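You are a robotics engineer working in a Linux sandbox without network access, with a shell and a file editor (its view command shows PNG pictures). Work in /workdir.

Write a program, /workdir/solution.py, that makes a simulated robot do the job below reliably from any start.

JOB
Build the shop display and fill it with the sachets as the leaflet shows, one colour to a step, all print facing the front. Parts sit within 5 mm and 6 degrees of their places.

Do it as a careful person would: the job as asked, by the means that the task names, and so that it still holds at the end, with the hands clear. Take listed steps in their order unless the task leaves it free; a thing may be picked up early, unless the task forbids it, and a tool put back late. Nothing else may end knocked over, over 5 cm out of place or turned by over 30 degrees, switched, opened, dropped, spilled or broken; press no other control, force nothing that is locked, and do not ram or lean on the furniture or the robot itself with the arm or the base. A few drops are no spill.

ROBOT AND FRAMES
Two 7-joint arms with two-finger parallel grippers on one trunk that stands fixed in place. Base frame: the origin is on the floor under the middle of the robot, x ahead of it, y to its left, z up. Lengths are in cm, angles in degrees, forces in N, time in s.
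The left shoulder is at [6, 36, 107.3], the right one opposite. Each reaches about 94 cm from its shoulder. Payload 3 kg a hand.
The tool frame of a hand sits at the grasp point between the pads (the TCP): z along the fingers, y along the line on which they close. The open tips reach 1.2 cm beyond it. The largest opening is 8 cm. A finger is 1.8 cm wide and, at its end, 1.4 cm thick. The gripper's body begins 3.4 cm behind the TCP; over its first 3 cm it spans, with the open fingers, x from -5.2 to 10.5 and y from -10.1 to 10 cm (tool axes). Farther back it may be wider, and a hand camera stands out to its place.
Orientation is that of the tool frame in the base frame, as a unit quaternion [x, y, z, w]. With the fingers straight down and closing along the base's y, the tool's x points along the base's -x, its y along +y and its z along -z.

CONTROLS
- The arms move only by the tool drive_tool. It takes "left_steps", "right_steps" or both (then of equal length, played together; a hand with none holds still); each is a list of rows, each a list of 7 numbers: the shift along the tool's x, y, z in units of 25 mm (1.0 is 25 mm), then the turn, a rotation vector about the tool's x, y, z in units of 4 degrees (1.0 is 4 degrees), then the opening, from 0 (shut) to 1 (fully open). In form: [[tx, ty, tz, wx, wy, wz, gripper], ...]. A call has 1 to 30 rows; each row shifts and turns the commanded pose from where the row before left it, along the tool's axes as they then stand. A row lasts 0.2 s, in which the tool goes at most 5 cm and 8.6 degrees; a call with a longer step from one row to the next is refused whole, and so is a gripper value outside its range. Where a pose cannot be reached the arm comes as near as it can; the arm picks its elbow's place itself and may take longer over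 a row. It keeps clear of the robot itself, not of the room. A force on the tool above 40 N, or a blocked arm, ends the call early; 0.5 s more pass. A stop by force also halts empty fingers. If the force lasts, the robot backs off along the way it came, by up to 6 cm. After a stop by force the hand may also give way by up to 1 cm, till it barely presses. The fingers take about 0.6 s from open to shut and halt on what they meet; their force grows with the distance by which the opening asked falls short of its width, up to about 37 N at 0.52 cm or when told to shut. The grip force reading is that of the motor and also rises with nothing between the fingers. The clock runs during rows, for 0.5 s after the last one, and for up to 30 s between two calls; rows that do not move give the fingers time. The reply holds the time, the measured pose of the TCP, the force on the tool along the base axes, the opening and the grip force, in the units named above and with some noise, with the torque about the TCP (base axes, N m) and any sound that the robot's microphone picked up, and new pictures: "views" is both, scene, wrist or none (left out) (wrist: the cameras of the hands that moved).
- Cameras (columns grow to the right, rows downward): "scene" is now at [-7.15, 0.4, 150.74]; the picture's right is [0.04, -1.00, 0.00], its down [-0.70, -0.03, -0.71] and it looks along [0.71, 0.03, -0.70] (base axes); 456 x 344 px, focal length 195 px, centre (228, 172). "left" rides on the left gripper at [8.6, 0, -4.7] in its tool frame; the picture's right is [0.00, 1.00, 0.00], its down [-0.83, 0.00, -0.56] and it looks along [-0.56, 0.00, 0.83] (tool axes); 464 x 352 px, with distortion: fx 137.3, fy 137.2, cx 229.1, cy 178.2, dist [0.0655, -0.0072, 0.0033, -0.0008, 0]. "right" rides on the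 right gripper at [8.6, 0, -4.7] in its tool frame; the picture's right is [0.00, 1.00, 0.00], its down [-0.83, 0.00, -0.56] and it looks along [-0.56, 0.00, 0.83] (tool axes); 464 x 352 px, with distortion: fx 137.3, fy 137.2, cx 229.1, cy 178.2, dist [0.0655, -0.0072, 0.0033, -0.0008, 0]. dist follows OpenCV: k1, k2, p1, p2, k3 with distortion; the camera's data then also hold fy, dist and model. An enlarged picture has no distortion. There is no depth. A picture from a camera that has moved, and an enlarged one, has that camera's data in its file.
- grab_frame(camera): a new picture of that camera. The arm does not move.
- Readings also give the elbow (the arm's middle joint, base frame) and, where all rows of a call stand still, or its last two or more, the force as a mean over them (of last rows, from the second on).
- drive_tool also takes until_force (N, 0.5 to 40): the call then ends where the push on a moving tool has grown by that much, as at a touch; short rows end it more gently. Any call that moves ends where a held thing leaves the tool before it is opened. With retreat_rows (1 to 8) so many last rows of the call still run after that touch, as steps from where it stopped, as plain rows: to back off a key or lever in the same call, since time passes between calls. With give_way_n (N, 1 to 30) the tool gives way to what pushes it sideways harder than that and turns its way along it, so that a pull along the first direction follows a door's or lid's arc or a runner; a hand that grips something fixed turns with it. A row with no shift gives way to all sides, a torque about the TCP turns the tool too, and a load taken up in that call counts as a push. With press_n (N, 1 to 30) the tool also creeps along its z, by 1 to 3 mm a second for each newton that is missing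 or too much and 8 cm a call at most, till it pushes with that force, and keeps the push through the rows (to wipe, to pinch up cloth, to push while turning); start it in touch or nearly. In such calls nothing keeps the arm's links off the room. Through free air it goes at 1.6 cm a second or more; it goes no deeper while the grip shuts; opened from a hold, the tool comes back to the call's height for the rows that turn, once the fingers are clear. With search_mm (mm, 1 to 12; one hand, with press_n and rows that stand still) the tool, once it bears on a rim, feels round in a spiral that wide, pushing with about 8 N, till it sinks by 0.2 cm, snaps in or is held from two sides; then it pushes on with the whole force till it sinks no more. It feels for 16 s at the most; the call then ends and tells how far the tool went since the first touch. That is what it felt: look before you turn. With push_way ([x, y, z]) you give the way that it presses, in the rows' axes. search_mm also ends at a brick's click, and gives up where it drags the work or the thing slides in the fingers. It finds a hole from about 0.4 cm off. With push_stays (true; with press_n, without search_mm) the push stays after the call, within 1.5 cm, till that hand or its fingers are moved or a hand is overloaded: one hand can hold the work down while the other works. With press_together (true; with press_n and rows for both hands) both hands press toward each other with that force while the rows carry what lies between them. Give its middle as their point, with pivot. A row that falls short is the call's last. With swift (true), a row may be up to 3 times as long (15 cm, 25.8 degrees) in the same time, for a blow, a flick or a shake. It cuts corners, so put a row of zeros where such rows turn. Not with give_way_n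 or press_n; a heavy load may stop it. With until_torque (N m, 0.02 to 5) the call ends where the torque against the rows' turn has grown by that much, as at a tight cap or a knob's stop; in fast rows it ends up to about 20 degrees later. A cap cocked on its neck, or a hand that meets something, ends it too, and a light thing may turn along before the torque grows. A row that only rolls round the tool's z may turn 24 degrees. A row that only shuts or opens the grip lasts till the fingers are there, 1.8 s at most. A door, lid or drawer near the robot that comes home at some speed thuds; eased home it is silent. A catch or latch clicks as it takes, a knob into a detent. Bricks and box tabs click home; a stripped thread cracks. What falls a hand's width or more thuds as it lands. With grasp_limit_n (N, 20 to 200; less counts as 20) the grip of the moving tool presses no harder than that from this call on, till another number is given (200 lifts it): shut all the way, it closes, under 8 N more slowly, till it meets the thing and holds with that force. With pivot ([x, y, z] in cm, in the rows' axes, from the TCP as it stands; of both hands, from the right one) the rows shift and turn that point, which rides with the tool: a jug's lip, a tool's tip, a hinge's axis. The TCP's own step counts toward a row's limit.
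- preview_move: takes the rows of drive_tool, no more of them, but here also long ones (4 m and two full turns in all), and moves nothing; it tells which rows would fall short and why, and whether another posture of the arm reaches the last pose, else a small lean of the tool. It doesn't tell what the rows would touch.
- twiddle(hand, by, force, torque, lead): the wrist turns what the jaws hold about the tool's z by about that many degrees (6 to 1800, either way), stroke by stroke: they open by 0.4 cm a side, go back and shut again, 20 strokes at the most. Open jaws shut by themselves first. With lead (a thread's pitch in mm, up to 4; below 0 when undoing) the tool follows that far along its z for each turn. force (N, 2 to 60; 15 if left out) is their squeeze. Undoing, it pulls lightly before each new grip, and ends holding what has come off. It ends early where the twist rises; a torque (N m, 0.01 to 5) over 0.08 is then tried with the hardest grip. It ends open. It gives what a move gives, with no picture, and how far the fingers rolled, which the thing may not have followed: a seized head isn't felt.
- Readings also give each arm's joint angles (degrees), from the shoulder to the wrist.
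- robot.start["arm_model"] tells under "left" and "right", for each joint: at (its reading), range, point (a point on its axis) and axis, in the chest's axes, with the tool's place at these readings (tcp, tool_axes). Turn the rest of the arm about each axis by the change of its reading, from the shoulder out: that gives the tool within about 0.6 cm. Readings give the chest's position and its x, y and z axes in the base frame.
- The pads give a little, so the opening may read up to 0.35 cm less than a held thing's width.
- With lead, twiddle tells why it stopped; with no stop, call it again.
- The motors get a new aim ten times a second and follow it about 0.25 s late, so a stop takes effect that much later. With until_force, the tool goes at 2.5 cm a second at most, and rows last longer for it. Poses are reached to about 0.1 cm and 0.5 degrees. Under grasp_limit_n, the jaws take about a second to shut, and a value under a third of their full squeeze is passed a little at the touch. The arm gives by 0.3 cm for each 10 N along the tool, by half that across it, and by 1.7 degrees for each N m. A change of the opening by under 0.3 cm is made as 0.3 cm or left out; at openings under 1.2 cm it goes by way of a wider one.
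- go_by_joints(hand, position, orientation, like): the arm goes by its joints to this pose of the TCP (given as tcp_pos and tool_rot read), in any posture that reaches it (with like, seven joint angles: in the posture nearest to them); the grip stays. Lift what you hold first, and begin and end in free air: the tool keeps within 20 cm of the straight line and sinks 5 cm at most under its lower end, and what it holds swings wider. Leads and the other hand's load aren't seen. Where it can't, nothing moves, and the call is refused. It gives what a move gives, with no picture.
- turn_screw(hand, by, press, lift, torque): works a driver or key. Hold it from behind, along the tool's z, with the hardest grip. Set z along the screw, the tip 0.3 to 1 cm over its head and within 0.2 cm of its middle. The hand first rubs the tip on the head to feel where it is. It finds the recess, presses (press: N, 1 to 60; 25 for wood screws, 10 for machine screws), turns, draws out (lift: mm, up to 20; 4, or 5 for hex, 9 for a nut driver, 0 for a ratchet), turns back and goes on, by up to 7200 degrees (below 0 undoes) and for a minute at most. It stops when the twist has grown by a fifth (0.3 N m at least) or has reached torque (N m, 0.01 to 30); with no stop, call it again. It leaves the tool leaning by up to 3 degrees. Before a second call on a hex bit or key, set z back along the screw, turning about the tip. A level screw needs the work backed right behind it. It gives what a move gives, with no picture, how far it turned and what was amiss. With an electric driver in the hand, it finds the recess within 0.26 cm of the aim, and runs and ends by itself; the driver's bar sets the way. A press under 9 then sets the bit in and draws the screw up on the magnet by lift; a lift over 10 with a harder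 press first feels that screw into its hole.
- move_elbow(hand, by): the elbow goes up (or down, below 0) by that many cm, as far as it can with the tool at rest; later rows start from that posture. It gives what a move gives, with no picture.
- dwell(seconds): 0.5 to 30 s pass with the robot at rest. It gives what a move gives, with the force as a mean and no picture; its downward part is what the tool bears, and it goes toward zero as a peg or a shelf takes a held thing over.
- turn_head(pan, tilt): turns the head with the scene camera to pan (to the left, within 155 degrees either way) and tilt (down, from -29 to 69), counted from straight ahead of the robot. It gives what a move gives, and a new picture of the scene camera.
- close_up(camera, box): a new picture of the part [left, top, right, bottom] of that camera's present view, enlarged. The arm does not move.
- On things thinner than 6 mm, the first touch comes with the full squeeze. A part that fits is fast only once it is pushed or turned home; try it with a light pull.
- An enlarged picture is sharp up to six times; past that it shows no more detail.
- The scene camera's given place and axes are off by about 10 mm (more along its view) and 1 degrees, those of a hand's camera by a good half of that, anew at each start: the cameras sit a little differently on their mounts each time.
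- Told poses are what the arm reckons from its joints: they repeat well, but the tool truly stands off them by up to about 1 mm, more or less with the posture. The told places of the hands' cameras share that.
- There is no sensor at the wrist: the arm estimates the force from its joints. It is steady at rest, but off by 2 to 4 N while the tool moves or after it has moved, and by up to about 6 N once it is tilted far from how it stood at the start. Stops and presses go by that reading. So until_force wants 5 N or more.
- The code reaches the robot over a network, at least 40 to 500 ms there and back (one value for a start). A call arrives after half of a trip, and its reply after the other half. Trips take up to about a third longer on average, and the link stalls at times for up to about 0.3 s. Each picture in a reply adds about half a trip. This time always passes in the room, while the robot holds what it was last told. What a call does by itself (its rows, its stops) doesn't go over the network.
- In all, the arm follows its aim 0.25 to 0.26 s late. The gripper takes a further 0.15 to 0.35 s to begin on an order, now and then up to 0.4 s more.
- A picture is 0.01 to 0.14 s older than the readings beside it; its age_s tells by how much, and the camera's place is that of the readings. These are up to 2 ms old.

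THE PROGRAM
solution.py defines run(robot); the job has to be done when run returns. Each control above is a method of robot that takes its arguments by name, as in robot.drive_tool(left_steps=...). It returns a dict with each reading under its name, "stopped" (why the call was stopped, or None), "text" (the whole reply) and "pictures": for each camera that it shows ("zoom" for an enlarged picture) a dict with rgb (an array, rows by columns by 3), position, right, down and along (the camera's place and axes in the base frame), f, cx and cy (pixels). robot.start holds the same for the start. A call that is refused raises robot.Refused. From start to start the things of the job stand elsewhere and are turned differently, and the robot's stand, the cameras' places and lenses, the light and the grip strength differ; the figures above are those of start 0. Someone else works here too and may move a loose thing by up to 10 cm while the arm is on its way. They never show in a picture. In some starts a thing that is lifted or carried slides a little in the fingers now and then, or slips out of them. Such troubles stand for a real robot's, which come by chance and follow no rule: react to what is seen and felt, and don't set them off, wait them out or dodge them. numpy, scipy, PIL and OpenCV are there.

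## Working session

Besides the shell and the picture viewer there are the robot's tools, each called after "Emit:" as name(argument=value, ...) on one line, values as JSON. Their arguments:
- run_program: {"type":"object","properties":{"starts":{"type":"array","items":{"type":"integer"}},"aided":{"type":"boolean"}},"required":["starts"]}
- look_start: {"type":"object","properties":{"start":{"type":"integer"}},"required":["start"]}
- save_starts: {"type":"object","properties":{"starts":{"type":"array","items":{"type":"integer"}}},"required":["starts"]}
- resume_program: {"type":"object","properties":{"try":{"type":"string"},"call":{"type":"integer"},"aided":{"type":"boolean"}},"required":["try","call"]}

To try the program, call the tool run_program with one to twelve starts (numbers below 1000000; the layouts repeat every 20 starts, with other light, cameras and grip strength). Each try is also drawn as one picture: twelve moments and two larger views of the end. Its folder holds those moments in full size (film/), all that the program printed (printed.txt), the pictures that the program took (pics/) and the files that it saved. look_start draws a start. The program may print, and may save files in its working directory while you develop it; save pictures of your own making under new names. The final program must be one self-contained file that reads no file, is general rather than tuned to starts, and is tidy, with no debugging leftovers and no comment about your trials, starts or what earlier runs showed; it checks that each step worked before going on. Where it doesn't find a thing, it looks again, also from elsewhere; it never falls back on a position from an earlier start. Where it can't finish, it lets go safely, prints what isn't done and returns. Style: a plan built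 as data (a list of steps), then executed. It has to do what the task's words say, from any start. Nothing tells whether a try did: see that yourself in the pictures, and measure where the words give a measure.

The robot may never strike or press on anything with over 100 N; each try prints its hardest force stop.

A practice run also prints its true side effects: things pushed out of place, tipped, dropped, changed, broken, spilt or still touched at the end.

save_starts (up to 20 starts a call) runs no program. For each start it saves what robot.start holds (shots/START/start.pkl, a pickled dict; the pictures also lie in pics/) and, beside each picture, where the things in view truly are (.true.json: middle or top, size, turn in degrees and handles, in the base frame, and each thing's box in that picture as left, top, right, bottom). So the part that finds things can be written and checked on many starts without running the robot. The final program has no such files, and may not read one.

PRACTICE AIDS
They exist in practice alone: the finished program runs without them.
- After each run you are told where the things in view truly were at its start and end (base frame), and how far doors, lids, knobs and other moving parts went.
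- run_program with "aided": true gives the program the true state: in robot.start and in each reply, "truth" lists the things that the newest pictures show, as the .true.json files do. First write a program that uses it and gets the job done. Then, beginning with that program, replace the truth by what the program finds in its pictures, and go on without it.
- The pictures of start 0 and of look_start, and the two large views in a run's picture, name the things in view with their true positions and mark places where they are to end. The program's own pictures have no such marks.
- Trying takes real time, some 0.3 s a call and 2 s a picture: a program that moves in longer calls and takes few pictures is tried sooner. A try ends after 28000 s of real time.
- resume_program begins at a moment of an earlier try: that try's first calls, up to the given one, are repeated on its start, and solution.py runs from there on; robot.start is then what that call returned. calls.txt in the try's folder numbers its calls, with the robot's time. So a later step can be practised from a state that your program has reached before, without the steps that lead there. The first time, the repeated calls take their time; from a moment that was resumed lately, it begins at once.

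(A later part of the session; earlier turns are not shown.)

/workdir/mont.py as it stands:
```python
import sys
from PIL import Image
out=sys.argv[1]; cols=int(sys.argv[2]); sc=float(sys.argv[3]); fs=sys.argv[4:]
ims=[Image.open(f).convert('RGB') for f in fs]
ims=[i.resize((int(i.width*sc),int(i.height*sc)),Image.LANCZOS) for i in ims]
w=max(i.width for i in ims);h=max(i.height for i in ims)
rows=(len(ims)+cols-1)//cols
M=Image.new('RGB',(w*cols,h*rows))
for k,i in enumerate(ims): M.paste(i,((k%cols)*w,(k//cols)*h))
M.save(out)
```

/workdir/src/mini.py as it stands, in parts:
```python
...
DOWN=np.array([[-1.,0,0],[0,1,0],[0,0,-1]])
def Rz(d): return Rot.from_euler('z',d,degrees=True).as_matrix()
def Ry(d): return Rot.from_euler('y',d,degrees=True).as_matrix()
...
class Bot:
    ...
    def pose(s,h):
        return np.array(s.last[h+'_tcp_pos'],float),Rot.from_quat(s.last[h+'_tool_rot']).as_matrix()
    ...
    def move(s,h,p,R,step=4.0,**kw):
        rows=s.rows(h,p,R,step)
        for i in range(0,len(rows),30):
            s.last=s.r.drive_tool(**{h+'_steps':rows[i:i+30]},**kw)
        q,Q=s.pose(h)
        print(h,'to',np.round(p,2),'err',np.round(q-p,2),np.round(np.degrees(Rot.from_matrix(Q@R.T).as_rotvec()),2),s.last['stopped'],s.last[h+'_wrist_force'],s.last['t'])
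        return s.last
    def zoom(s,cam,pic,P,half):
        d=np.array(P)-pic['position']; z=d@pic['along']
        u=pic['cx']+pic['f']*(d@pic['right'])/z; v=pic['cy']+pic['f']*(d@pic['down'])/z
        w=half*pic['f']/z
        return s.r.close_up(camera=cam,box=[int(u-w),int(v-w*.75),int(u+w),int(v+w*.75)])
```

Emit:
run_program(starts=[10,11,13,17,18], aided=true)

```text
start 10: the program ran to its end; ended at 7 s after 6 calls; force stops 0; side effects: none; picture: runs/005_start10/film.png
truly, at the start (base frame, cm): display base middle [63.6, -1.6, 73.0], turned -85.0 degrees; stepped side middle [61.3, -40.3, 79.0], turned -90.0 degrees; stepped side middle [61.3, -44.7, 79.0], turned -90.0 degrees; pocket rail middle [68.3, 36.0, 74.0], turned 0.0 degrees; pocket rail middle [68.3, 31.0, 74.0], turned 0.0 degrees; pocket rail middle [68.3, 26.0, 74.0], turned 0.0 degrees; pocket rail middle [68.3, 21.0, 74.0], turned 0.0 degrees; pocket rail middle [65.9, 15.0, 74.0], turned -6.0 degrees; moringa sachet middle [63.3, -31.4, 77.8], turned -90.0 degrees; moringa sachet middle [56.1, -22.0, 77.8], turned -90.0 degrees; roselle sachet middle [66.9, -31.4, 77.8], turned -90.0 degrees; roselle sachet middle [59.7, -22.0, 77.8], turned -90.0 degrees; lemongrass sachet middle [52.5, -22.0, 77.8], turned -90.0 degrees; lemongrass sachet middle [59.7, -31.4, 77.8], turned -90.0 degrees; blue pea sachet middle [56.1, -31.4, 77.8], turned -90.0 degrees; blue pea sachet middle [66.9, -22.0, 77.8], turned -90.0 degrees
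truly, at the end (base frame, cm): display base middle [63.6, -1.6, 73.0], turned -85.0 degrees; stepped side middle [61.3, -40.3, 79.0], turned -90.0 degrees; stepped side middle [61.3, -44.7, 79.0], turned -90.0 degrees; pocket rail middle [68.3, 36.0, 74.0], turned 0.0 degrees; pocket rail middle [68.3, 31.0, 74.0], turned 0.0 degrees; pocket rail middle [68.3, 26.0, 74.0], turned 0.0 degrees; pocket rail middle [68.3, 21.0, 74.0], turned 0.0 degrees; pocket rail middle [65.9, 15.0, 74.0], turned -6.0 degrees; moringa sachet middle [63.3, -31.4, 77.8], turned -90.0 degrees; moringa sachet middle [56.1, -22.0, 77.8], turned -90.0 degrees; roselle sachet middle [66.9, -31.4, 77.8], turned -90.0 degrees; roselle sachet middle [59.7, -22.0, 77.8], turned -90.0 degrees; lemongrass sachet middle [52.5, -22.0, 77.8], turned -90.0 degrees; lemongrass sachet middle [59.7, -31.4, 77.8], turned -90.0 degrees; blue pea sachet middle [56.1, -31.4, 77.8], turned -90.0 degrees; blue pea sachet middle [66.9, -22.0, 77.8], turned -90.0 degrees
left to [ 45  60 110] err [ 0.09 -0.14  0.02] [0. 0. 0.] None [-0.3, 0.8, -0.5] 3.7
right to [ 45 -65 110] err [-0.04 -0.06 -0.06] [0.23 0.   0.11] None [2.8, 1.8, -1.7] 6.3

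start 11: the program ran to its end; ended at 7 s after 6 calls; force stops 0; side effects: none; picture: runs/005_start11/film.png
truly, at the start (base frame, cm): display base middle [71.9, 8.0, 73.0], turned -91.0 degrees; stepped side middle [66.3, -30.3, 79.0], turned -90.0 degrees; stepped side middle [66.3, -34.7, 79.0], turned -90.0 degrees; pocket rail middle [70.5, 44.9, 74.0], turned 174.0 degrees; pocket rail middle [73.0, 40.3, 74.0], turned -3.0 degrees; pocket rail middle [72.7, 35.3, 74.0], turned -3.0 degrees; pocket rail middle [72.5, 30.4, 74.0], turned -3.0 degrees; pocket rail middle [72.2, 25.4, 74.0], turned -3.0 degrees; moringa sachet middle [68.3, -21.4, 77.8], turned -90.0 degrees; moringa sachet middle [61.1, -12.0, 77.8], turned -90.0 degrees; roselle sachet middle [71.9, -21.4, 77.8], turned -90.0 degrees; roselle sachet middle [64.7, -12.0, 77.8], turned -90.0 degrees; lemongrass sachet middle [57.5, -12.0, 77.8], turned -90.0 degrees; lemongrass sachet middle [64.7, -21.4, 77.8], turned -90.0 degrees; blue pea sachet middle [61.1, -21.4, 77.8], turned -90.0 degrees; blue pea sachet middle [71.9, -12.0, 77.8], turned -90.0 degrees
truly, at the end (base frame, cm): display base middle [71.9, 8.0, 73.0], turned -91.0 degrees; stepped side middle [66.3, -30.3, 79.0], turned -90.0 degrees; stepped side middle [66.3, -34.7, 79.0], turned -90.0 degrees; pocket rail middle [70.5, 44.9, 74.0], turned 174.0 degrees; pocket rail middle [73.0, 40.3, 74.0], turned -3.0 degrees; pocket rail middle [72.7, 35.3, 74.0], turned -3.0 degrees; pocket rail middle [72.5, 30.4, 74.0], turned -3.0 degrees; pocket rail middle [72.2, 25.4, 74.0], turned -3.0 degrees; moringa sachet middle [68.3, -21.4, 77.8], turned -90.0 degrees; moringa sachet middle [61.1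, -12.0, 77.8], turned -90.0 degrees; roselle sachet middle [71.9, -21.4, 77.8], turned -90.0 degrees; roselle sachet middle [64.7, -12.0, 77.8], turned -90.0 degrees; lemongrass sachet middle [57.5, -12.0, 77.8], turned -90.0 degrees; lemongrass sachet middle [64.7, -21.4, 77.8], turned -90.0 degrees; blue pea sachet middle [61.1, -21.4, 77.8], turned -90.0 degrees; blue pea sachet middle [71.9, -12.0, 77.8], turned -90.0 degrees
left to [ 45  60 110] err [-0.04 -0.06  0.03] [-0.11 -0.11  0.  ] None [0.6, -0.9, -0.4] 2.2
right to [ 45 -65 110] err [-0.04 -0.04  0.06] [ 0.23 -0.11  0.11] None [-1.5, 0.7, -0.5] 5.3

start 13: the program ran to its end; ended at 7 s after 6 calls; force stops 0; side effects: none; picture: runs/005_start13/film.png
truly, at the start (base frame, cm): display base middle [77.4, 3.5, 73.0], turned -95.0 degrees; stepped side middle [71.3, -35.3, 79.0], turned -90.0 degrees; stepped side middle [71.3, -39.7, 79.0], turned -90.0 degrees; pocket rail middle [69.8, 46.0, 73.1], turned -178.0 degrees; pocket rail middle [78.3, 36.0, 74.0], turned 0.0 degrees; pocket rail middle [78.3, 31.0, 74.0], turned 0.0 degrees; pocket rail middle [78.3, 26.0, 74.0], turned 0.0 degrees; pocket rail middle [78.3, 21.0, 74.0], turned 0.0 degrees; moringa sachet middle [73.3, -26.4, 77.8], turned -90.0 degrees; moringa sachet middle [66.1, -17.0, 77.8], turned -90.0 degrees; roselle sachet middle [76.9, -26.4, 77.8], turned -90.0 degrees; roselle sachet middle [69.7, -17.0, 77.8], turned -90.0 degrees; lemongrass sachet middle [62.5, -17.0, 77.8], turned -90.0 degrees; lemongrass sachet middle [69.7, -26.4, 77.8], turned -90.0 degrees; blue pea sachet middle [66.1, -26.4, 77.8], turned -90.0 degrees; blue pea sachet middle [76.9, -17.0, 77.8], turned -90.0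 degrees
truly, at the end (base frame, cm): display base middle [77.4, 3.5, 73.0], turned -95.0 degrees; stepped side middle [71.3, -35.3, 79.0], turned -90.0 degrees; stepped side middle [71.3, -39.7, 79.0], turned -90.0 degrees; pocket rail middle [69.8, 46.0, 73.1], turned -178.0 degrees; pocket rail middle [78.3, 36.0, 74.0], turned 0.0 degrees; pocket rail middle [78.3, 31.0, 74.0], turned 0.0 degrees; pocket rail middle [78.3, 26.0, 74.0], turned 0.0 degrees; pocket rail middle [78.3, 21.0, 74.0], turned 0.0 degrees; moringa sachet middle [73.3, -26.4, 77.8], turned -90.0 degrees; moringa sachet middle [66.1, -17.0, 77.8], turned -90.0 degrees; roselle sachet middle [76.9, -26.4, 77.8], turned -90.0 degrees; roselle sachet middle [69.7, -17.0, 77.8], turned -90.0 degrees; lemongrass sachet middle [62.5, -17.0, 77.8], turned -90.0 degrees; lemongrass sachet middle [69.7, -26.4, 77.8], turned -90.0 degrees; blue pea sachet middle [66.1, -26.4, 77.8], turned -90.0 degrees; blue pea sachet middle [76.9, -17.0, 77.8], turned -90.0 degrees
left to [ 45  60 110] err [0.04 0.08 0.02] [-0.23  0.    0.  ] None [0.5, -1.7, 0.2] 2.9
right to [ 45 -65 110] err [ 0.03  0.03 -0.07] [-0.11 -0.11  0.  ] None [1.1, -1.4, 0.3] 4.6

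start 17: the program ran to its end; ended at 6 s after 6 calls; force stops 0; side effects: none; picture: runs/005_start17/film.png
truly, at the start (base frame, cm): display base middle [70.0, 8.8, 73.0], turned -88.0 degrees; stepped side middle [66.3, -30.3, 79.0], turned -90.0 degrees; stepped side middle [66.3, -34.7, 79.0], turned -90.0 degrees; pocket rail middle [59.4, 49.9, 73.7], turned 177.0 degrees; pocket rail middle [75.0, 40.9, 74.0], turned -1.0 degrees; pocket rail middle [74.9, 35.9, 74.0], turned -1.0 degrees; pocket rail middle [74.8, 30.9, 74.0], turned -1.0 degrees; pocket rail middle [74.8, 25.9, 74.0], turned -1.0 degrees; moringa sachet middle [68.3, -21.4, 77.8], turned -90.0 degrees; moringa sachet middle [61.1, -12.0, 77.8], turned -90.0 degrees; roselle sachet middle [71.9, -21.4, 77.8], turned -90.0 degrees; roselle sachet middle [64.7, -12.0, 77.8], turned -90.0 degrees; lemongrass sachet middle [57.5, -12.0, 77.8], turned -90.0 degrees; lemongrass sachet middle [64.7, -21.4, 77.8], turned -90.0 degrees; blue pea sachet middle [61.1, -21.4, 77.8], turned -90.0 degrees; blue pea sachet middle [71.9, -12.0, 77.8], turned -90.0 degrees
truly, at the end (base frame, cm): display base middle [70.0, 8.8, 73.0], turned -88.0 degrees; stepped side middle [66.3, -30.3, 79.0], turned -90.0 degrees; stepped side middle [66.3, -34.7, 79.0], turned -90.0 degrees; pocket rail middle [59.4, 49.9, 73.7], turned 177.0 degrees; pocket rail middle [75.0, 40.9, 74.0], turned -1.0 degrees; pocket rail middle [74.9, 35.9, 74.0], turned -1.0 degrees; pocket rail middle [74.8, 30.9, 74.0], turned -1.0 degrees; pocket rail middle [74.8, 25.9, 74.0], turned -1.0 degrees; moringa sachet middle [68.3, -21.4, 77.8], turned -90.0 degrees; moringa sachet middle [61.1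, -12.0, 77.8], turned -90.0 degrees; roselle sachet middle [71.9, -21.4, 77.8], turned -90.0 degrees; roselle sachet middle [64.7, -12.0, 77.8], turned -90.0 degrees; lemongrass sachet middle [57.5, -12.0, 77.8], turned -90.0 degrees; lemongrass sachet middle [64.7, -21.4, 77.8], turned -90.0 degrees; blue pea sachet middle [61.1, -21.4, 77.8], turned -90.0 degrees; blue pea sachet middle [71.9, -12.0, 77.8], turned -90.0 degrees
left to [ 45  60 110] err [-0.01  0.    0.  ] [-0.23  0.   -0.11] None [1.2, 0.0, -0.2] 2.6
right to [ 45 -65 110] err [-0.1   0.09  0.04] [0.23 0.11 0.11] None [-1.2, -2.5, 0.6] 5.8

start 18: the program ran to its end; ended at 6 s after 6 calls; force stops 0; side effects: none; picture: runs/005_start18/film.png
truly, at the start (base frame, cm): display base middle [80.9, -6.5, 73.0], turned -90.0 degrees; stepped side middle [76.3, -45.3, 79.0], turned -90.0 degrees; stepped side middle [76.3, -49.7, 79.0], turned -90.0 degrees; pocket rail middle [84.9, 30.3, 74.0], turned 0.0 degrees; pocket rail middle [84.9, 25.3, 74.0], turned 0.0 degrees; pocket rail middle [84.9, 20.3, 74.0], turned 0.0 degrees; pocket rail middle [85.0, 15.3, 74.0], turned 0.0 degrees; pocket rail middle [85.0, 10.3, 74.0], turned 0.0 degrees; moringa sachet middle [78.3, -36.4, 77.8], turned -90.0 degrees; moringa sachet middle [71.1, -27.0, 77.8], turned -90.0 degrees; roselle sachet middle [81.9, -36.4, 77.8], turned -90.0 degrees; roselle sachet middle [74.7, -27.0, 77.8], turned -90.0 degrees; lemongrass sachet middle [67.5, -27.0, 77.8], turned -90.0 degrees; lemongrass sachet middle [74.7, -36.4, 77.8], turned -90.0 degrees; blue pea sachet middle [71.1, -36.4, 77.8], turned -90.0 degrees; blue pea sachet middle [81.9, -27.0, 77.8], turned -90.0 degrees
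truly, at the end (base frame, cm): display base middle [80.9, -6.5, 73.0], turned -90.0 degrees; stepped side middle [76.3, -45.3, 79.0], turned -90.0 degrees; stepped side middle [76.3, -49.7, 79.0], turned -90.0 degrees; pocket rail middle [84.9, 30.3, 74.0], turned 0.0 degrees; pocket rail middle [84.9, 25.3, 74.0], turned 0.0 degrees; pocket rail middle [84.9, 20.3, 74.0], turned 0.0 degrees; pocket rail middle [85.0, 15.3, 74.0], turned 0.0 degrees; pocket rail middle [85.0, 10.3, 74.0], turned 0.0 degrees; moringa sachet middle [78.3, -36.4, 77.8], turned -90.0 degrees; moringa sachet middle [71.1, -27.0, 77.8], turned -90.0 degrees; roselle sachet middle [81.9, -36.4, 77.8], turned -90.0 degrees; roselle sachet middle [74.7, -27.0, 77.8], turned -90.0 degrees; lemongrass sachet middle [67.5, -27.0, 77.8], turned -90.0 degrees; lemongrass sachet middle [74.7, -36.4, 77.8], turned -90.0 degrees; blue pea sachet middle [71.1, -36.4, 77.8], turned -90.0 degrees; blue pea sachet middle [81.9, -27.0, 77.8], turned -90.0 degrees
left to [ 45  60 110] err [-0.09  0.06 -0.04] [-0.11 -0.11  0.  ] None [-1.1, -0.5, 0.7] 3.0
right to [ 45 -65 110] err [0.03 0.05 0.  ] [0.   0.11 0.  ] None [-1.4, -1.7, 0.9] 4.5
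```

```bash
cd /workdir; ls runs/004_start0/pics; python3 mont.py pics/m.png 4 1 $(for s in 2 5 8 10 11 13 17 18 1 3 6 7; do ls runs/00[45]_start$s/pics/*zoom.png | sed -n 1p; done); python3 mont.py pics/m2.png 4 1 $(for s in 2 5 8 10 11 13 17 18 1 3 6 7; do ls runs/00[45]_start$s/pics/*zoom.png | sed -n 2p; done); python3 mont.py pics/m3.png 4 1 $(for s in 2 5 8 10 11 13 17 18 1 3 6 7; do ls runs/00[45]_start$s/pics/*zoom.png | sed -n 3p; done); for s in 8 13 17; do python3 -c "
import json
print([t for t in json.load(open('shots/$s/pics/000_scene.true.json'))['things'] if t['name']=='pocket rail'][0])"; done
```

```text
000_left.json
000_left.png
000_right.json
000_right.png
000_scene.json
000_scene.png
003_scene.json
003_scene.png
004_zoom.json
004_zoom.png
005_zoom.json
005_zoom.png
006_zoom.json
006_zoom.png
{'name': 'pocket rail', 'centre': [63.0, 43.9, 73.9], 'size': [21.4, 2.2, 2.8], 'yaw': 10.0, 'tilt': 17, 'foot_top_z': [72.0, 75.8], 'box': [125, 163, 137, 201]}
{'name': 'pocket rail', 'centre': [69.8, 46.0, 73.1], 'size': [21.4, 2.2, 2.8], 'yaw': -178.0, 'tilt': 90, 'foot_top_z': [72.0, 74.2], 'box': [170, 121, 185, 146]}
{'name': 'pocket rail', 'centre': [59.4, 49.9, 73.7], 'size': [21.4, 2.2, 2.8], 'yaw': 177.0, 'tilt': 22, 'foot_top_z': [72.0, 75.4], 'box': [130, 176, 152, 211]}
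```

View /workdir/pics/m.png

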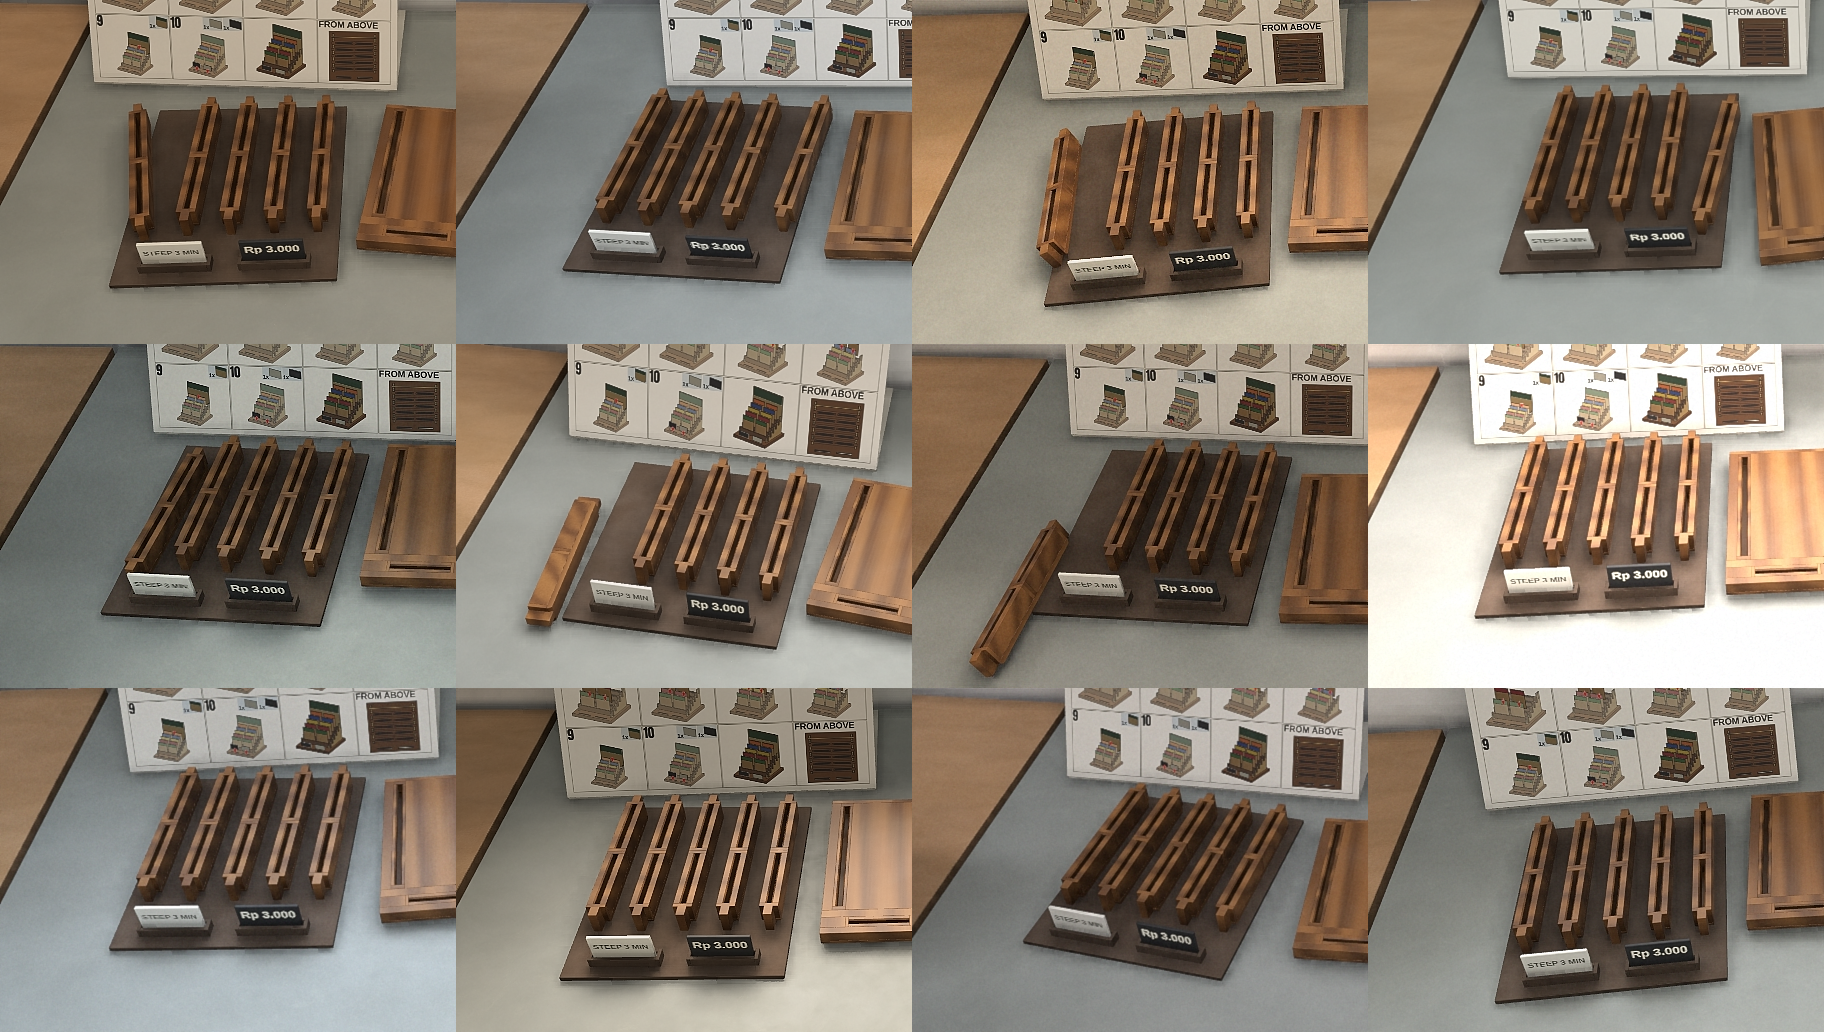

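View /workdir/pics/m2.png

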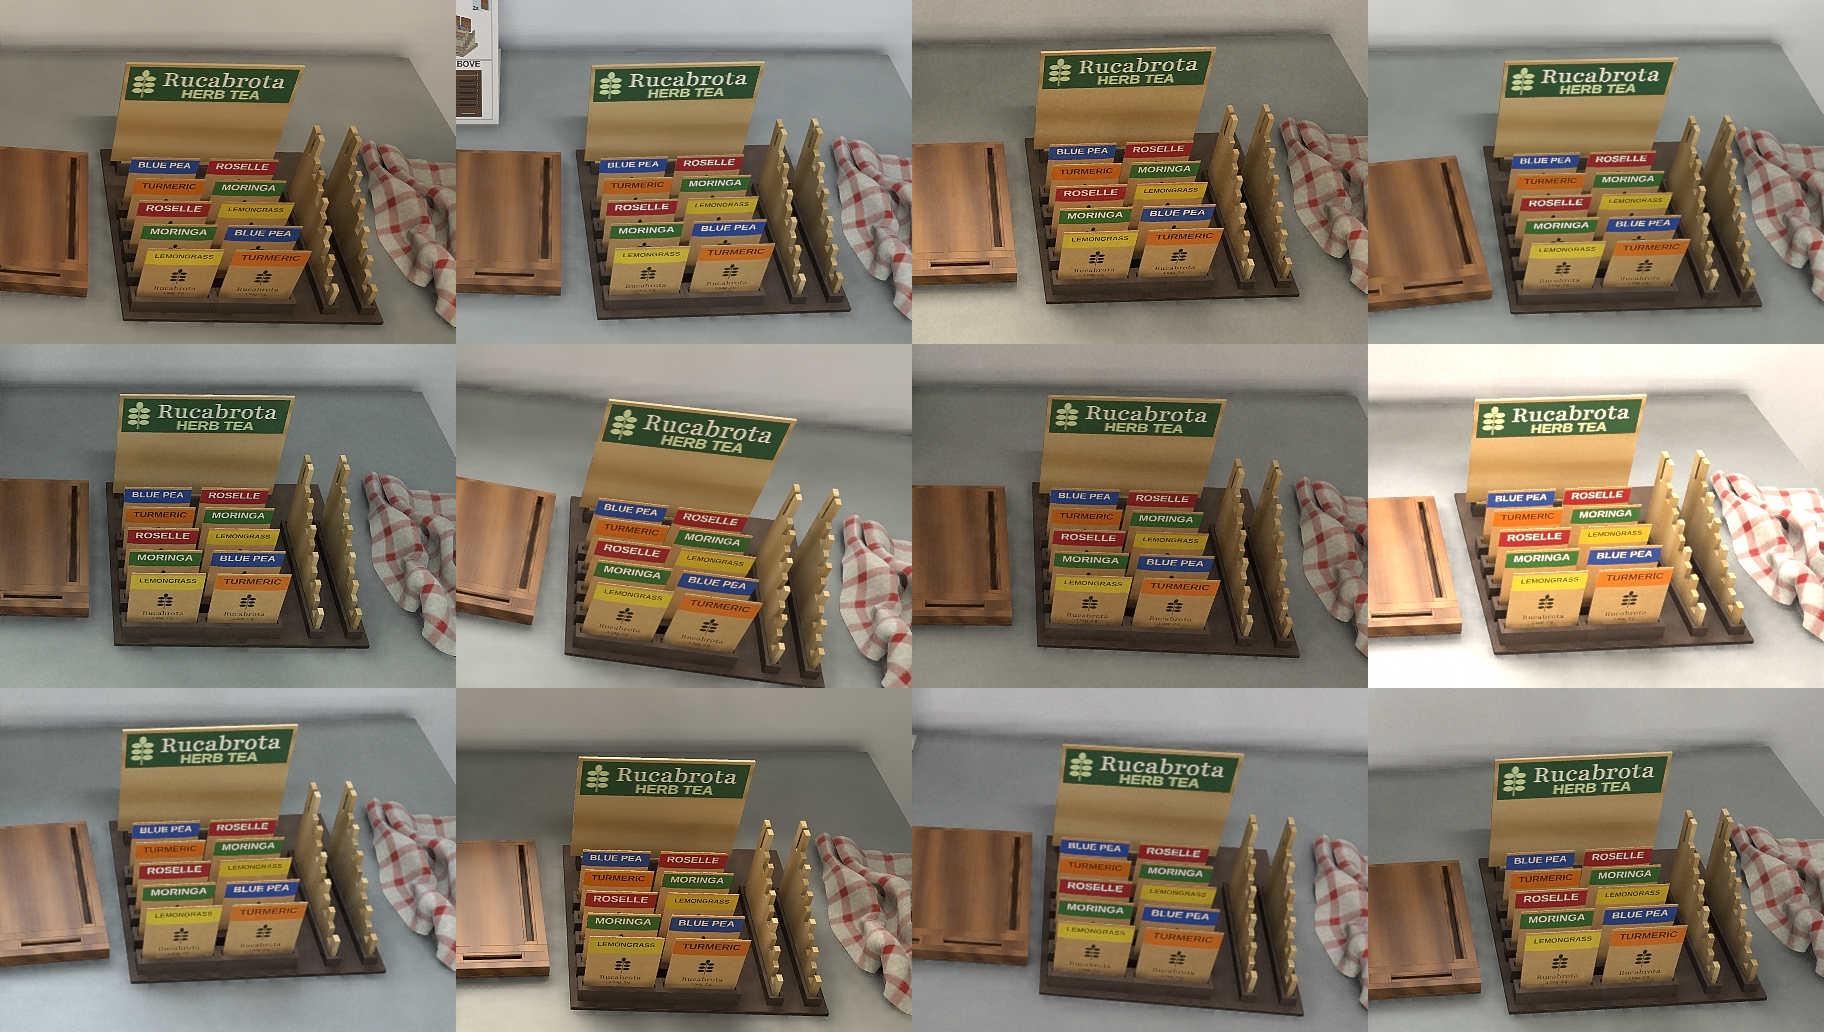

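View /workdir/pics/m3.png

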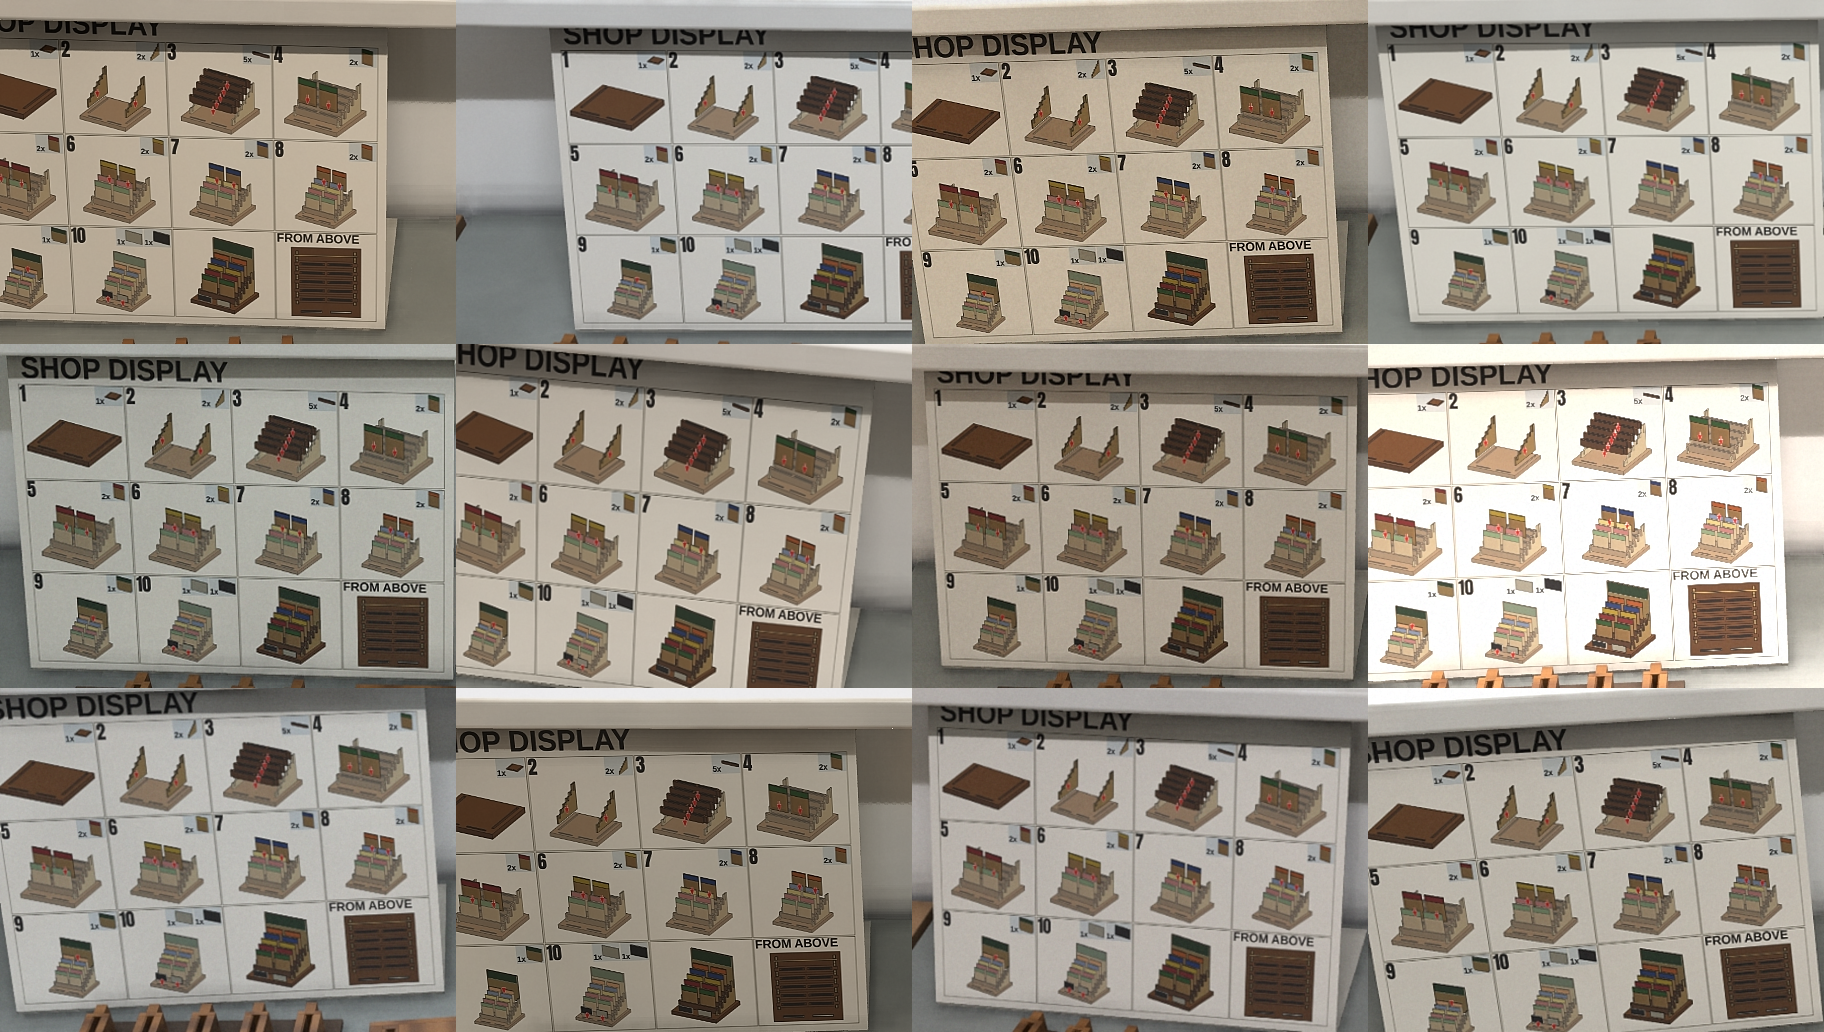

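```bash
cd /workdir; cat >> src/mini.py <<'E'
import cv2
CAM_P=np.array([8.6,0,-4.7]); _a=np.arctan2(.5617,.8273)
CAM_R=np.array([[0,1,0],[-np.cos(_a),0,-np.sin(_a)],[-np.sin(_a),0,np.cos(_a)]]).T
def hzoom(b,h,P,times):
    p,R=b.pose(h); c=p+R@CAM_P; d=(R@CAM_R).T@(np.array(P,float)-c)
    pic=b.r.start['pictures'][h]
    K=np.array([[pic['f'],0,pic['cx']],[0,pic['fy'],pic['cy']],[0,0,1]])
    uv=cv2.projectPoints(d[None],np.zeros(3),np.zeros(3),K,np.array(pic['dist']))[0].ravel()
    w=232/times; hh=176/times
    u=np.clip(uv[0],w,464-w); v=np.clip(uv[1],hh,352-hh)
    r=b.r.close_up(camera=h,box=[int(u-w),int(v-hh),int(u+w),int(v+hh)])
    z=r['pictures']['zoom']; z['hand']=h; z['p']=p; z['R']=R
    SH.append(z)
    return z
SH=[]
def camat(b,h,c,R):
    b.move(h,np.array(c)-R@CAM_P,R)
E
cat src/mini.py > solution.py; cat >> solution.py <<'E'
def run(robot):
    b=Bot(robot)
    # left: base, rails, cards
    B=np.array([73.6,2.7,74])
    for c,R in [([55,5,104],DOWN),([73,22,104],Rz(-90)@DOWN),([62,18,98],Rz(-45)@DOWN),([64,3,92],DOWN)]:
        camat(b,'left',c,R)
        hzoom(b,'left',B,2.5 if c[2]>95 else 1.5)
        if c[2]<95:
            for P in ([64,8,74],[66,12.7,74],[83,12.7,74]): hzoom(b,'left',P,5)
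    for c,R in [([56,28,92],DOWN),([66,46,90],Rz(-90)@DOWN)]:
        camat(b,'left',c,R)
        hzoom(b,'left',[72,30,74],1.5)
        for P in ([62,25,74],[62,35,74],[68,30.7,74],[68,40.7,74]): hzoom(b,'left',P,5)
    camat(b,'left',[78,37,90],Rz(-90)@DOWN)
    for P in ([70,35.7,75],[78,35.7,75],[86,35.7,75]): hzoom(b,'left',P,5)
    camat(b,'left',[72,25,100],Ry(-25)@DOWN)
    for P in ([95,30,76],[95,18,76],[96,25,90]): hzoom(b,'left',P,4)
    b.move('left',[50,30,105],DOWN)
    b.move('right',[50,-40,105],DOWN)
    for c,R in [([50,-27,106],DOWN),([72,-42,106],Rz(90)@DOWN),([72,-12,106],Rz(-90)@DOWN)]:
        camat(b,'right',c,R)
        hzoom(b,'right',[72,-27,80],1.8)
        for P in ([72,-37,80],[78,-28,84]): hzoom(b,'right',P,4)
    camat(b,'right',[60,-50,106],DOWN)
    camat(b,'right',[72,-62,106],Rz(90)@DOWN)
    camat(b,'right',[72,-62,90],Rz(90)@Ry(-25)@DOWN)
    hzoom(b,'right',[72,-39.6,79],2.5)
    for P in ([66,-39.6,76],[72,-39.6,79],[78,-39.6,82]): hzoom(b,'right',P,6)
    camat(b,'right',[62,-62,106],Rz(90)@DOWN)
    # the hands, seen by the head
    b.move('right',[50,-12,110],Rz(90)@DOWN)
    b.move('left',[50,18,110],DOWN)
    for g in (1,0.25,0):
        b.g={'left':g,'right':g}
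        r=robot.drive_tool(left_steps=[[0]*6+[g]]*2,right_steps=[[0]*6+[g]]*2,views='both'); b.last=r
        print(r['left_width'],r['right_width'],r['left_grasp_force'])
        pic=r['pictures']['scene']
        if g>0:
            b.zoom('scene',pic,[50,-12,116],16); b.zoom('scene',pic,[50,18,116],16)
            hzoom(b,'right',[48,18,113],3)
    pickle.dump(SH,open('shots.pkl','wb'))
E
```

```text
(no output)
```

Emit:
run_program(starts=[0], aided=true)

```text
start 0: the program ran to its end; ended at 64 s after 64 calls; force stops 0; side effects: none; picture: runs/006_start0/film.png
truly, at the start (base frame, cm): display base middle [73.6, 2.7, 73.0], turned -90.0 degrees; stepped side middle [71.7, -35.2, 79.0], turned -91.0 degrees; stepped side middle [71.6, -39.6, 79.0], turned -91.0 degrees; pocket rail middle [78.0, 40.7, 74.0], turned 0.0 degrees; pocket rail middle [78.0, 35.7, 74.0], turned 0.0 degrees; pocket rail middle [77.9, 30.7, 74.0], turned 0.0 degrees; pocket rail middle [77.9, 25.7, 74.0], turned 0.0 degrees; pocket rail middle [77.9, 20.7, 74.0], turned 0.0 degrees; moringa sachet middle [73.9, -26.4, 77.8], turned -91.0 degrees; moringa sachet middle [66.8, -16.8, 77.8], turned -91.0 degrees; roselle sachet middle [77.5, -26.4, 77.8], turned -91.0 degrees; roselle sachet middle [70.4, -16.9, 77.8], turned -91.0 degrees; lemongrass sachet middle [63.2, -16.8, 77.8], turned -91.0 degrees; lemongrass sachet middle [70.3, -26.3, 77.8], turned -91.0 degrees; blue pea sachet middle [66.7, -26.2, 77.8], turned -91.0 degrees; blue pea sachet middle [77.6, -17.0, 77.8], turned -91.0 degrees
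truly, at the end (base frame, cm): display base middle [73.6, 2.7, 73.0], turned -90.0 degrees; stepped side middle [71.7, -35.2, 79.0], turned -91.0 degrees; stepped side middle [71.6, -39.6, 79.0], turned -91.0 degrees; pocket rail middle [78.0, 40.7, 74.0], turned 0.0 degrees; pocket rail middle [78.0, 35.7, 74.0], turned 0.0 degrees; pocket rail middle [77.9, 30.7, 74.0], turned 0.0 degrees; pocket rail middle [77.9, 25.7, 74.0], turned 0.0 degrees; pocket rail middle [77.9, 20.7, 74.0], turned 0.0 degrees; moringa sachet middle [73.9, -26.4, 77.8], turned -91.0 degrees; moringa sachet middle [66.8, -16.8, 77.8], turned -91.0 degrees; roselle sachet middle [77.5, -26.4, 77.8], turned -91.0 degrees; roselle sachet middle [70.4, -16.9, 77.8], turned -91.0 degrees; lemongrass sachet middle [63.2, -16.8, 77.8], turned -91.0 degrees; lemongrass sachet middle [70.3, -26.3, 77.8], turned -91.0 degrees; blue pea sachet middle [66.7, -26.2, 77.8], turned -91.0 degrees; blue pea sachet middle [77.6, -17.0, 77.8], turned -91.0 degrees
left to [63.6  5.  99.3] err [-0.02  0.04  0.02] [0. 0. 0.] None [0.6, 0.8, 0.8] 2.8
left to [73.  13.4 99.3] err [ 0.05 -0.03  0.05] [-0.08  0.24 -0.16] None [-1.9, -0.6, -1.5] 6.0
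left to [68.08 11.92 93.3 ] err [ 0.02 -0.08 -0.08] [ 0.12 -0.3  -0.03] None [-0.9, -0.4, -0.1] 8.9
left to [72.6  3.  87.3] err [-0.07  0.   -0.01] [0.   0.23 0.46] None [0.3, 1.3, -0.7] 10.9
left to [64.6 28.  87.3] err [ 0.13  0.05 -0.05] [-0.46 -0.11 -0.34] None [-0.6, -0.8, 0.5] 13.9
left to [66.  37.4 85.3] err [0.03 0.08 0.13] [0.41 0.08 0.16] None [-0.3, -1.2, 0.9] 18.2
left to [78.  28.4 85.3] err [ 0.02 -0.02 -0.04] [-0.    0.16  0.16] None [0.2, -0.3, 1.2] 20.9
left to [81.78 25.   99.37] err [-0.09 -0.05  0.04] [-0.11 -0.29 -0.02] None [-0.1, -0.3, -1.5] 24.6
left to [ 50  30 105] err [0.04 0.17 0.06] [ 0.11  0.11 -0.23] None [1.6, -0.9, 2.1] 28.5
right to [ 50 -40 105] err [ 0.01 -0.01 -0.01] [-0.11  0.11  0.  ] None [-0.4, -0.7, 0.4] 30.6
right to [ 58.6 -27.  101.3] err [0.01 0.   0.11] [-0.11  0.11  0.  ] None [-0.1, -0.6, -0.2] 32.2
right to [ 72.  -33.4 101.3] err [ 0.06 -0.03 -0.02] [ 0.24 -0.24  0.16] None [-1.0, 0.7, -1.0] 36.0
right to [ 72.  -20.6 101.3] err [ 0.03 -1.01  0.02] [  0.16   0.   -13.4 ] None [0.3, 0.4, -0.5] 41.9
right to [ 68.6 -50.  101.3] err [ 3.41 28.42  0.03] [  -0.      0.13 -103.49] None [0.4, 0.4, -0.5] 43.5
right to [ 72.  -53.4 101.3] err [-0.02  0.06  0.08] [-0.16  0.   -0.16] None [0.4, 0.7, 0.1] 48.3
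right to [ 72.   -52.22  89.37] err [ 0.03 -0.07  0.1 ] [-0.09 -0.13  0.22] None [-0.3, 1.2, 0.8] 49.8
right to [ 62.  -53.4 101.3] err [ 0.01  0.07 -0.12] [-0.16  0.   -0.16] None [0.8, -0.1, -0.3] 52.3
right to [ 50 -12 110] err [-0.04 -0.21  0.2 ] [-0.24  0.24 -0.32] None [0.5, 0.3, -0.1] 55.2
left to [ 50  18 110] err [0.02 0.   0.05] [ 0.11  0.   -0.11] None [0.9, -1.5, 0.4] 56.6
8.0 8.0 0.1
1.96 1.96 0.1
0.0 0.0 28.1
```

```bash
cd /workdir; ls runs/006_start0; python3 -c "
import pickle,numpy as np
from PIL import Image
S=pickle.load(open('runs/006_start0/shots.pkl','rb'))
import os; os.makedirs('pics/s6',exist_ok=True)
for i,s in enumerate(S):
    Image.fromarray(s['rgb']).save(f'pics/s6/{i:02d}.png')
print(len(S))
for i in (0,1,2,3,23,26,32):
    s=S[i];print(i,s['hand'],s['f'],np.round(s['R'].T@(s['position']-s['p']),2),np.round(s['R'].T@s['along'],4))
"; python3 mont.py pics/m.png 4 1 pics/s6/0[0-9].png pics/s6/1[0-5].png;  python3 mont.py pics/m2.png 4 1 pics/s6/1[789].png pics/s6/2[0-8].png pics/s6/3[2-5].png; python3 mont.py pics/m3.png 4 1 $(ls runs/006_start0/pics/*.png | tail -15 | grep -v scene)
```

```text
calls.txt
film
film.png
pics
printed.txt
shots.pkl
solution.py
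38
0 left 352.8 [ 8.6   0.04 -4.78] [-0.5615  0.0016  0.8274]
1 left 351.7 [ 8.71 -0.02 -4.79] [-0.5605  0.0022  0.8282]
2 left 351.3 [ 8.6   0.03 -4.77] [-5.614e-01 -2.000e-04  8.275e-01]
3 left 215.2 [ 8.55  0.02 -4.75] [-5.621e-01 -2.000e-04  8.271e-01]
23 right 256.2 [ 8.52  0.06 -4.68] [-0.5632  0.004   0.8264]
26 right 256.6 [ 8.54  0.   -4.67] [-0.5623 -0.0015  0.827 ]
32 right 351.1 [ 8.6  -0.02 -4.66] [-0.5629  0.0017  0.8265]
```

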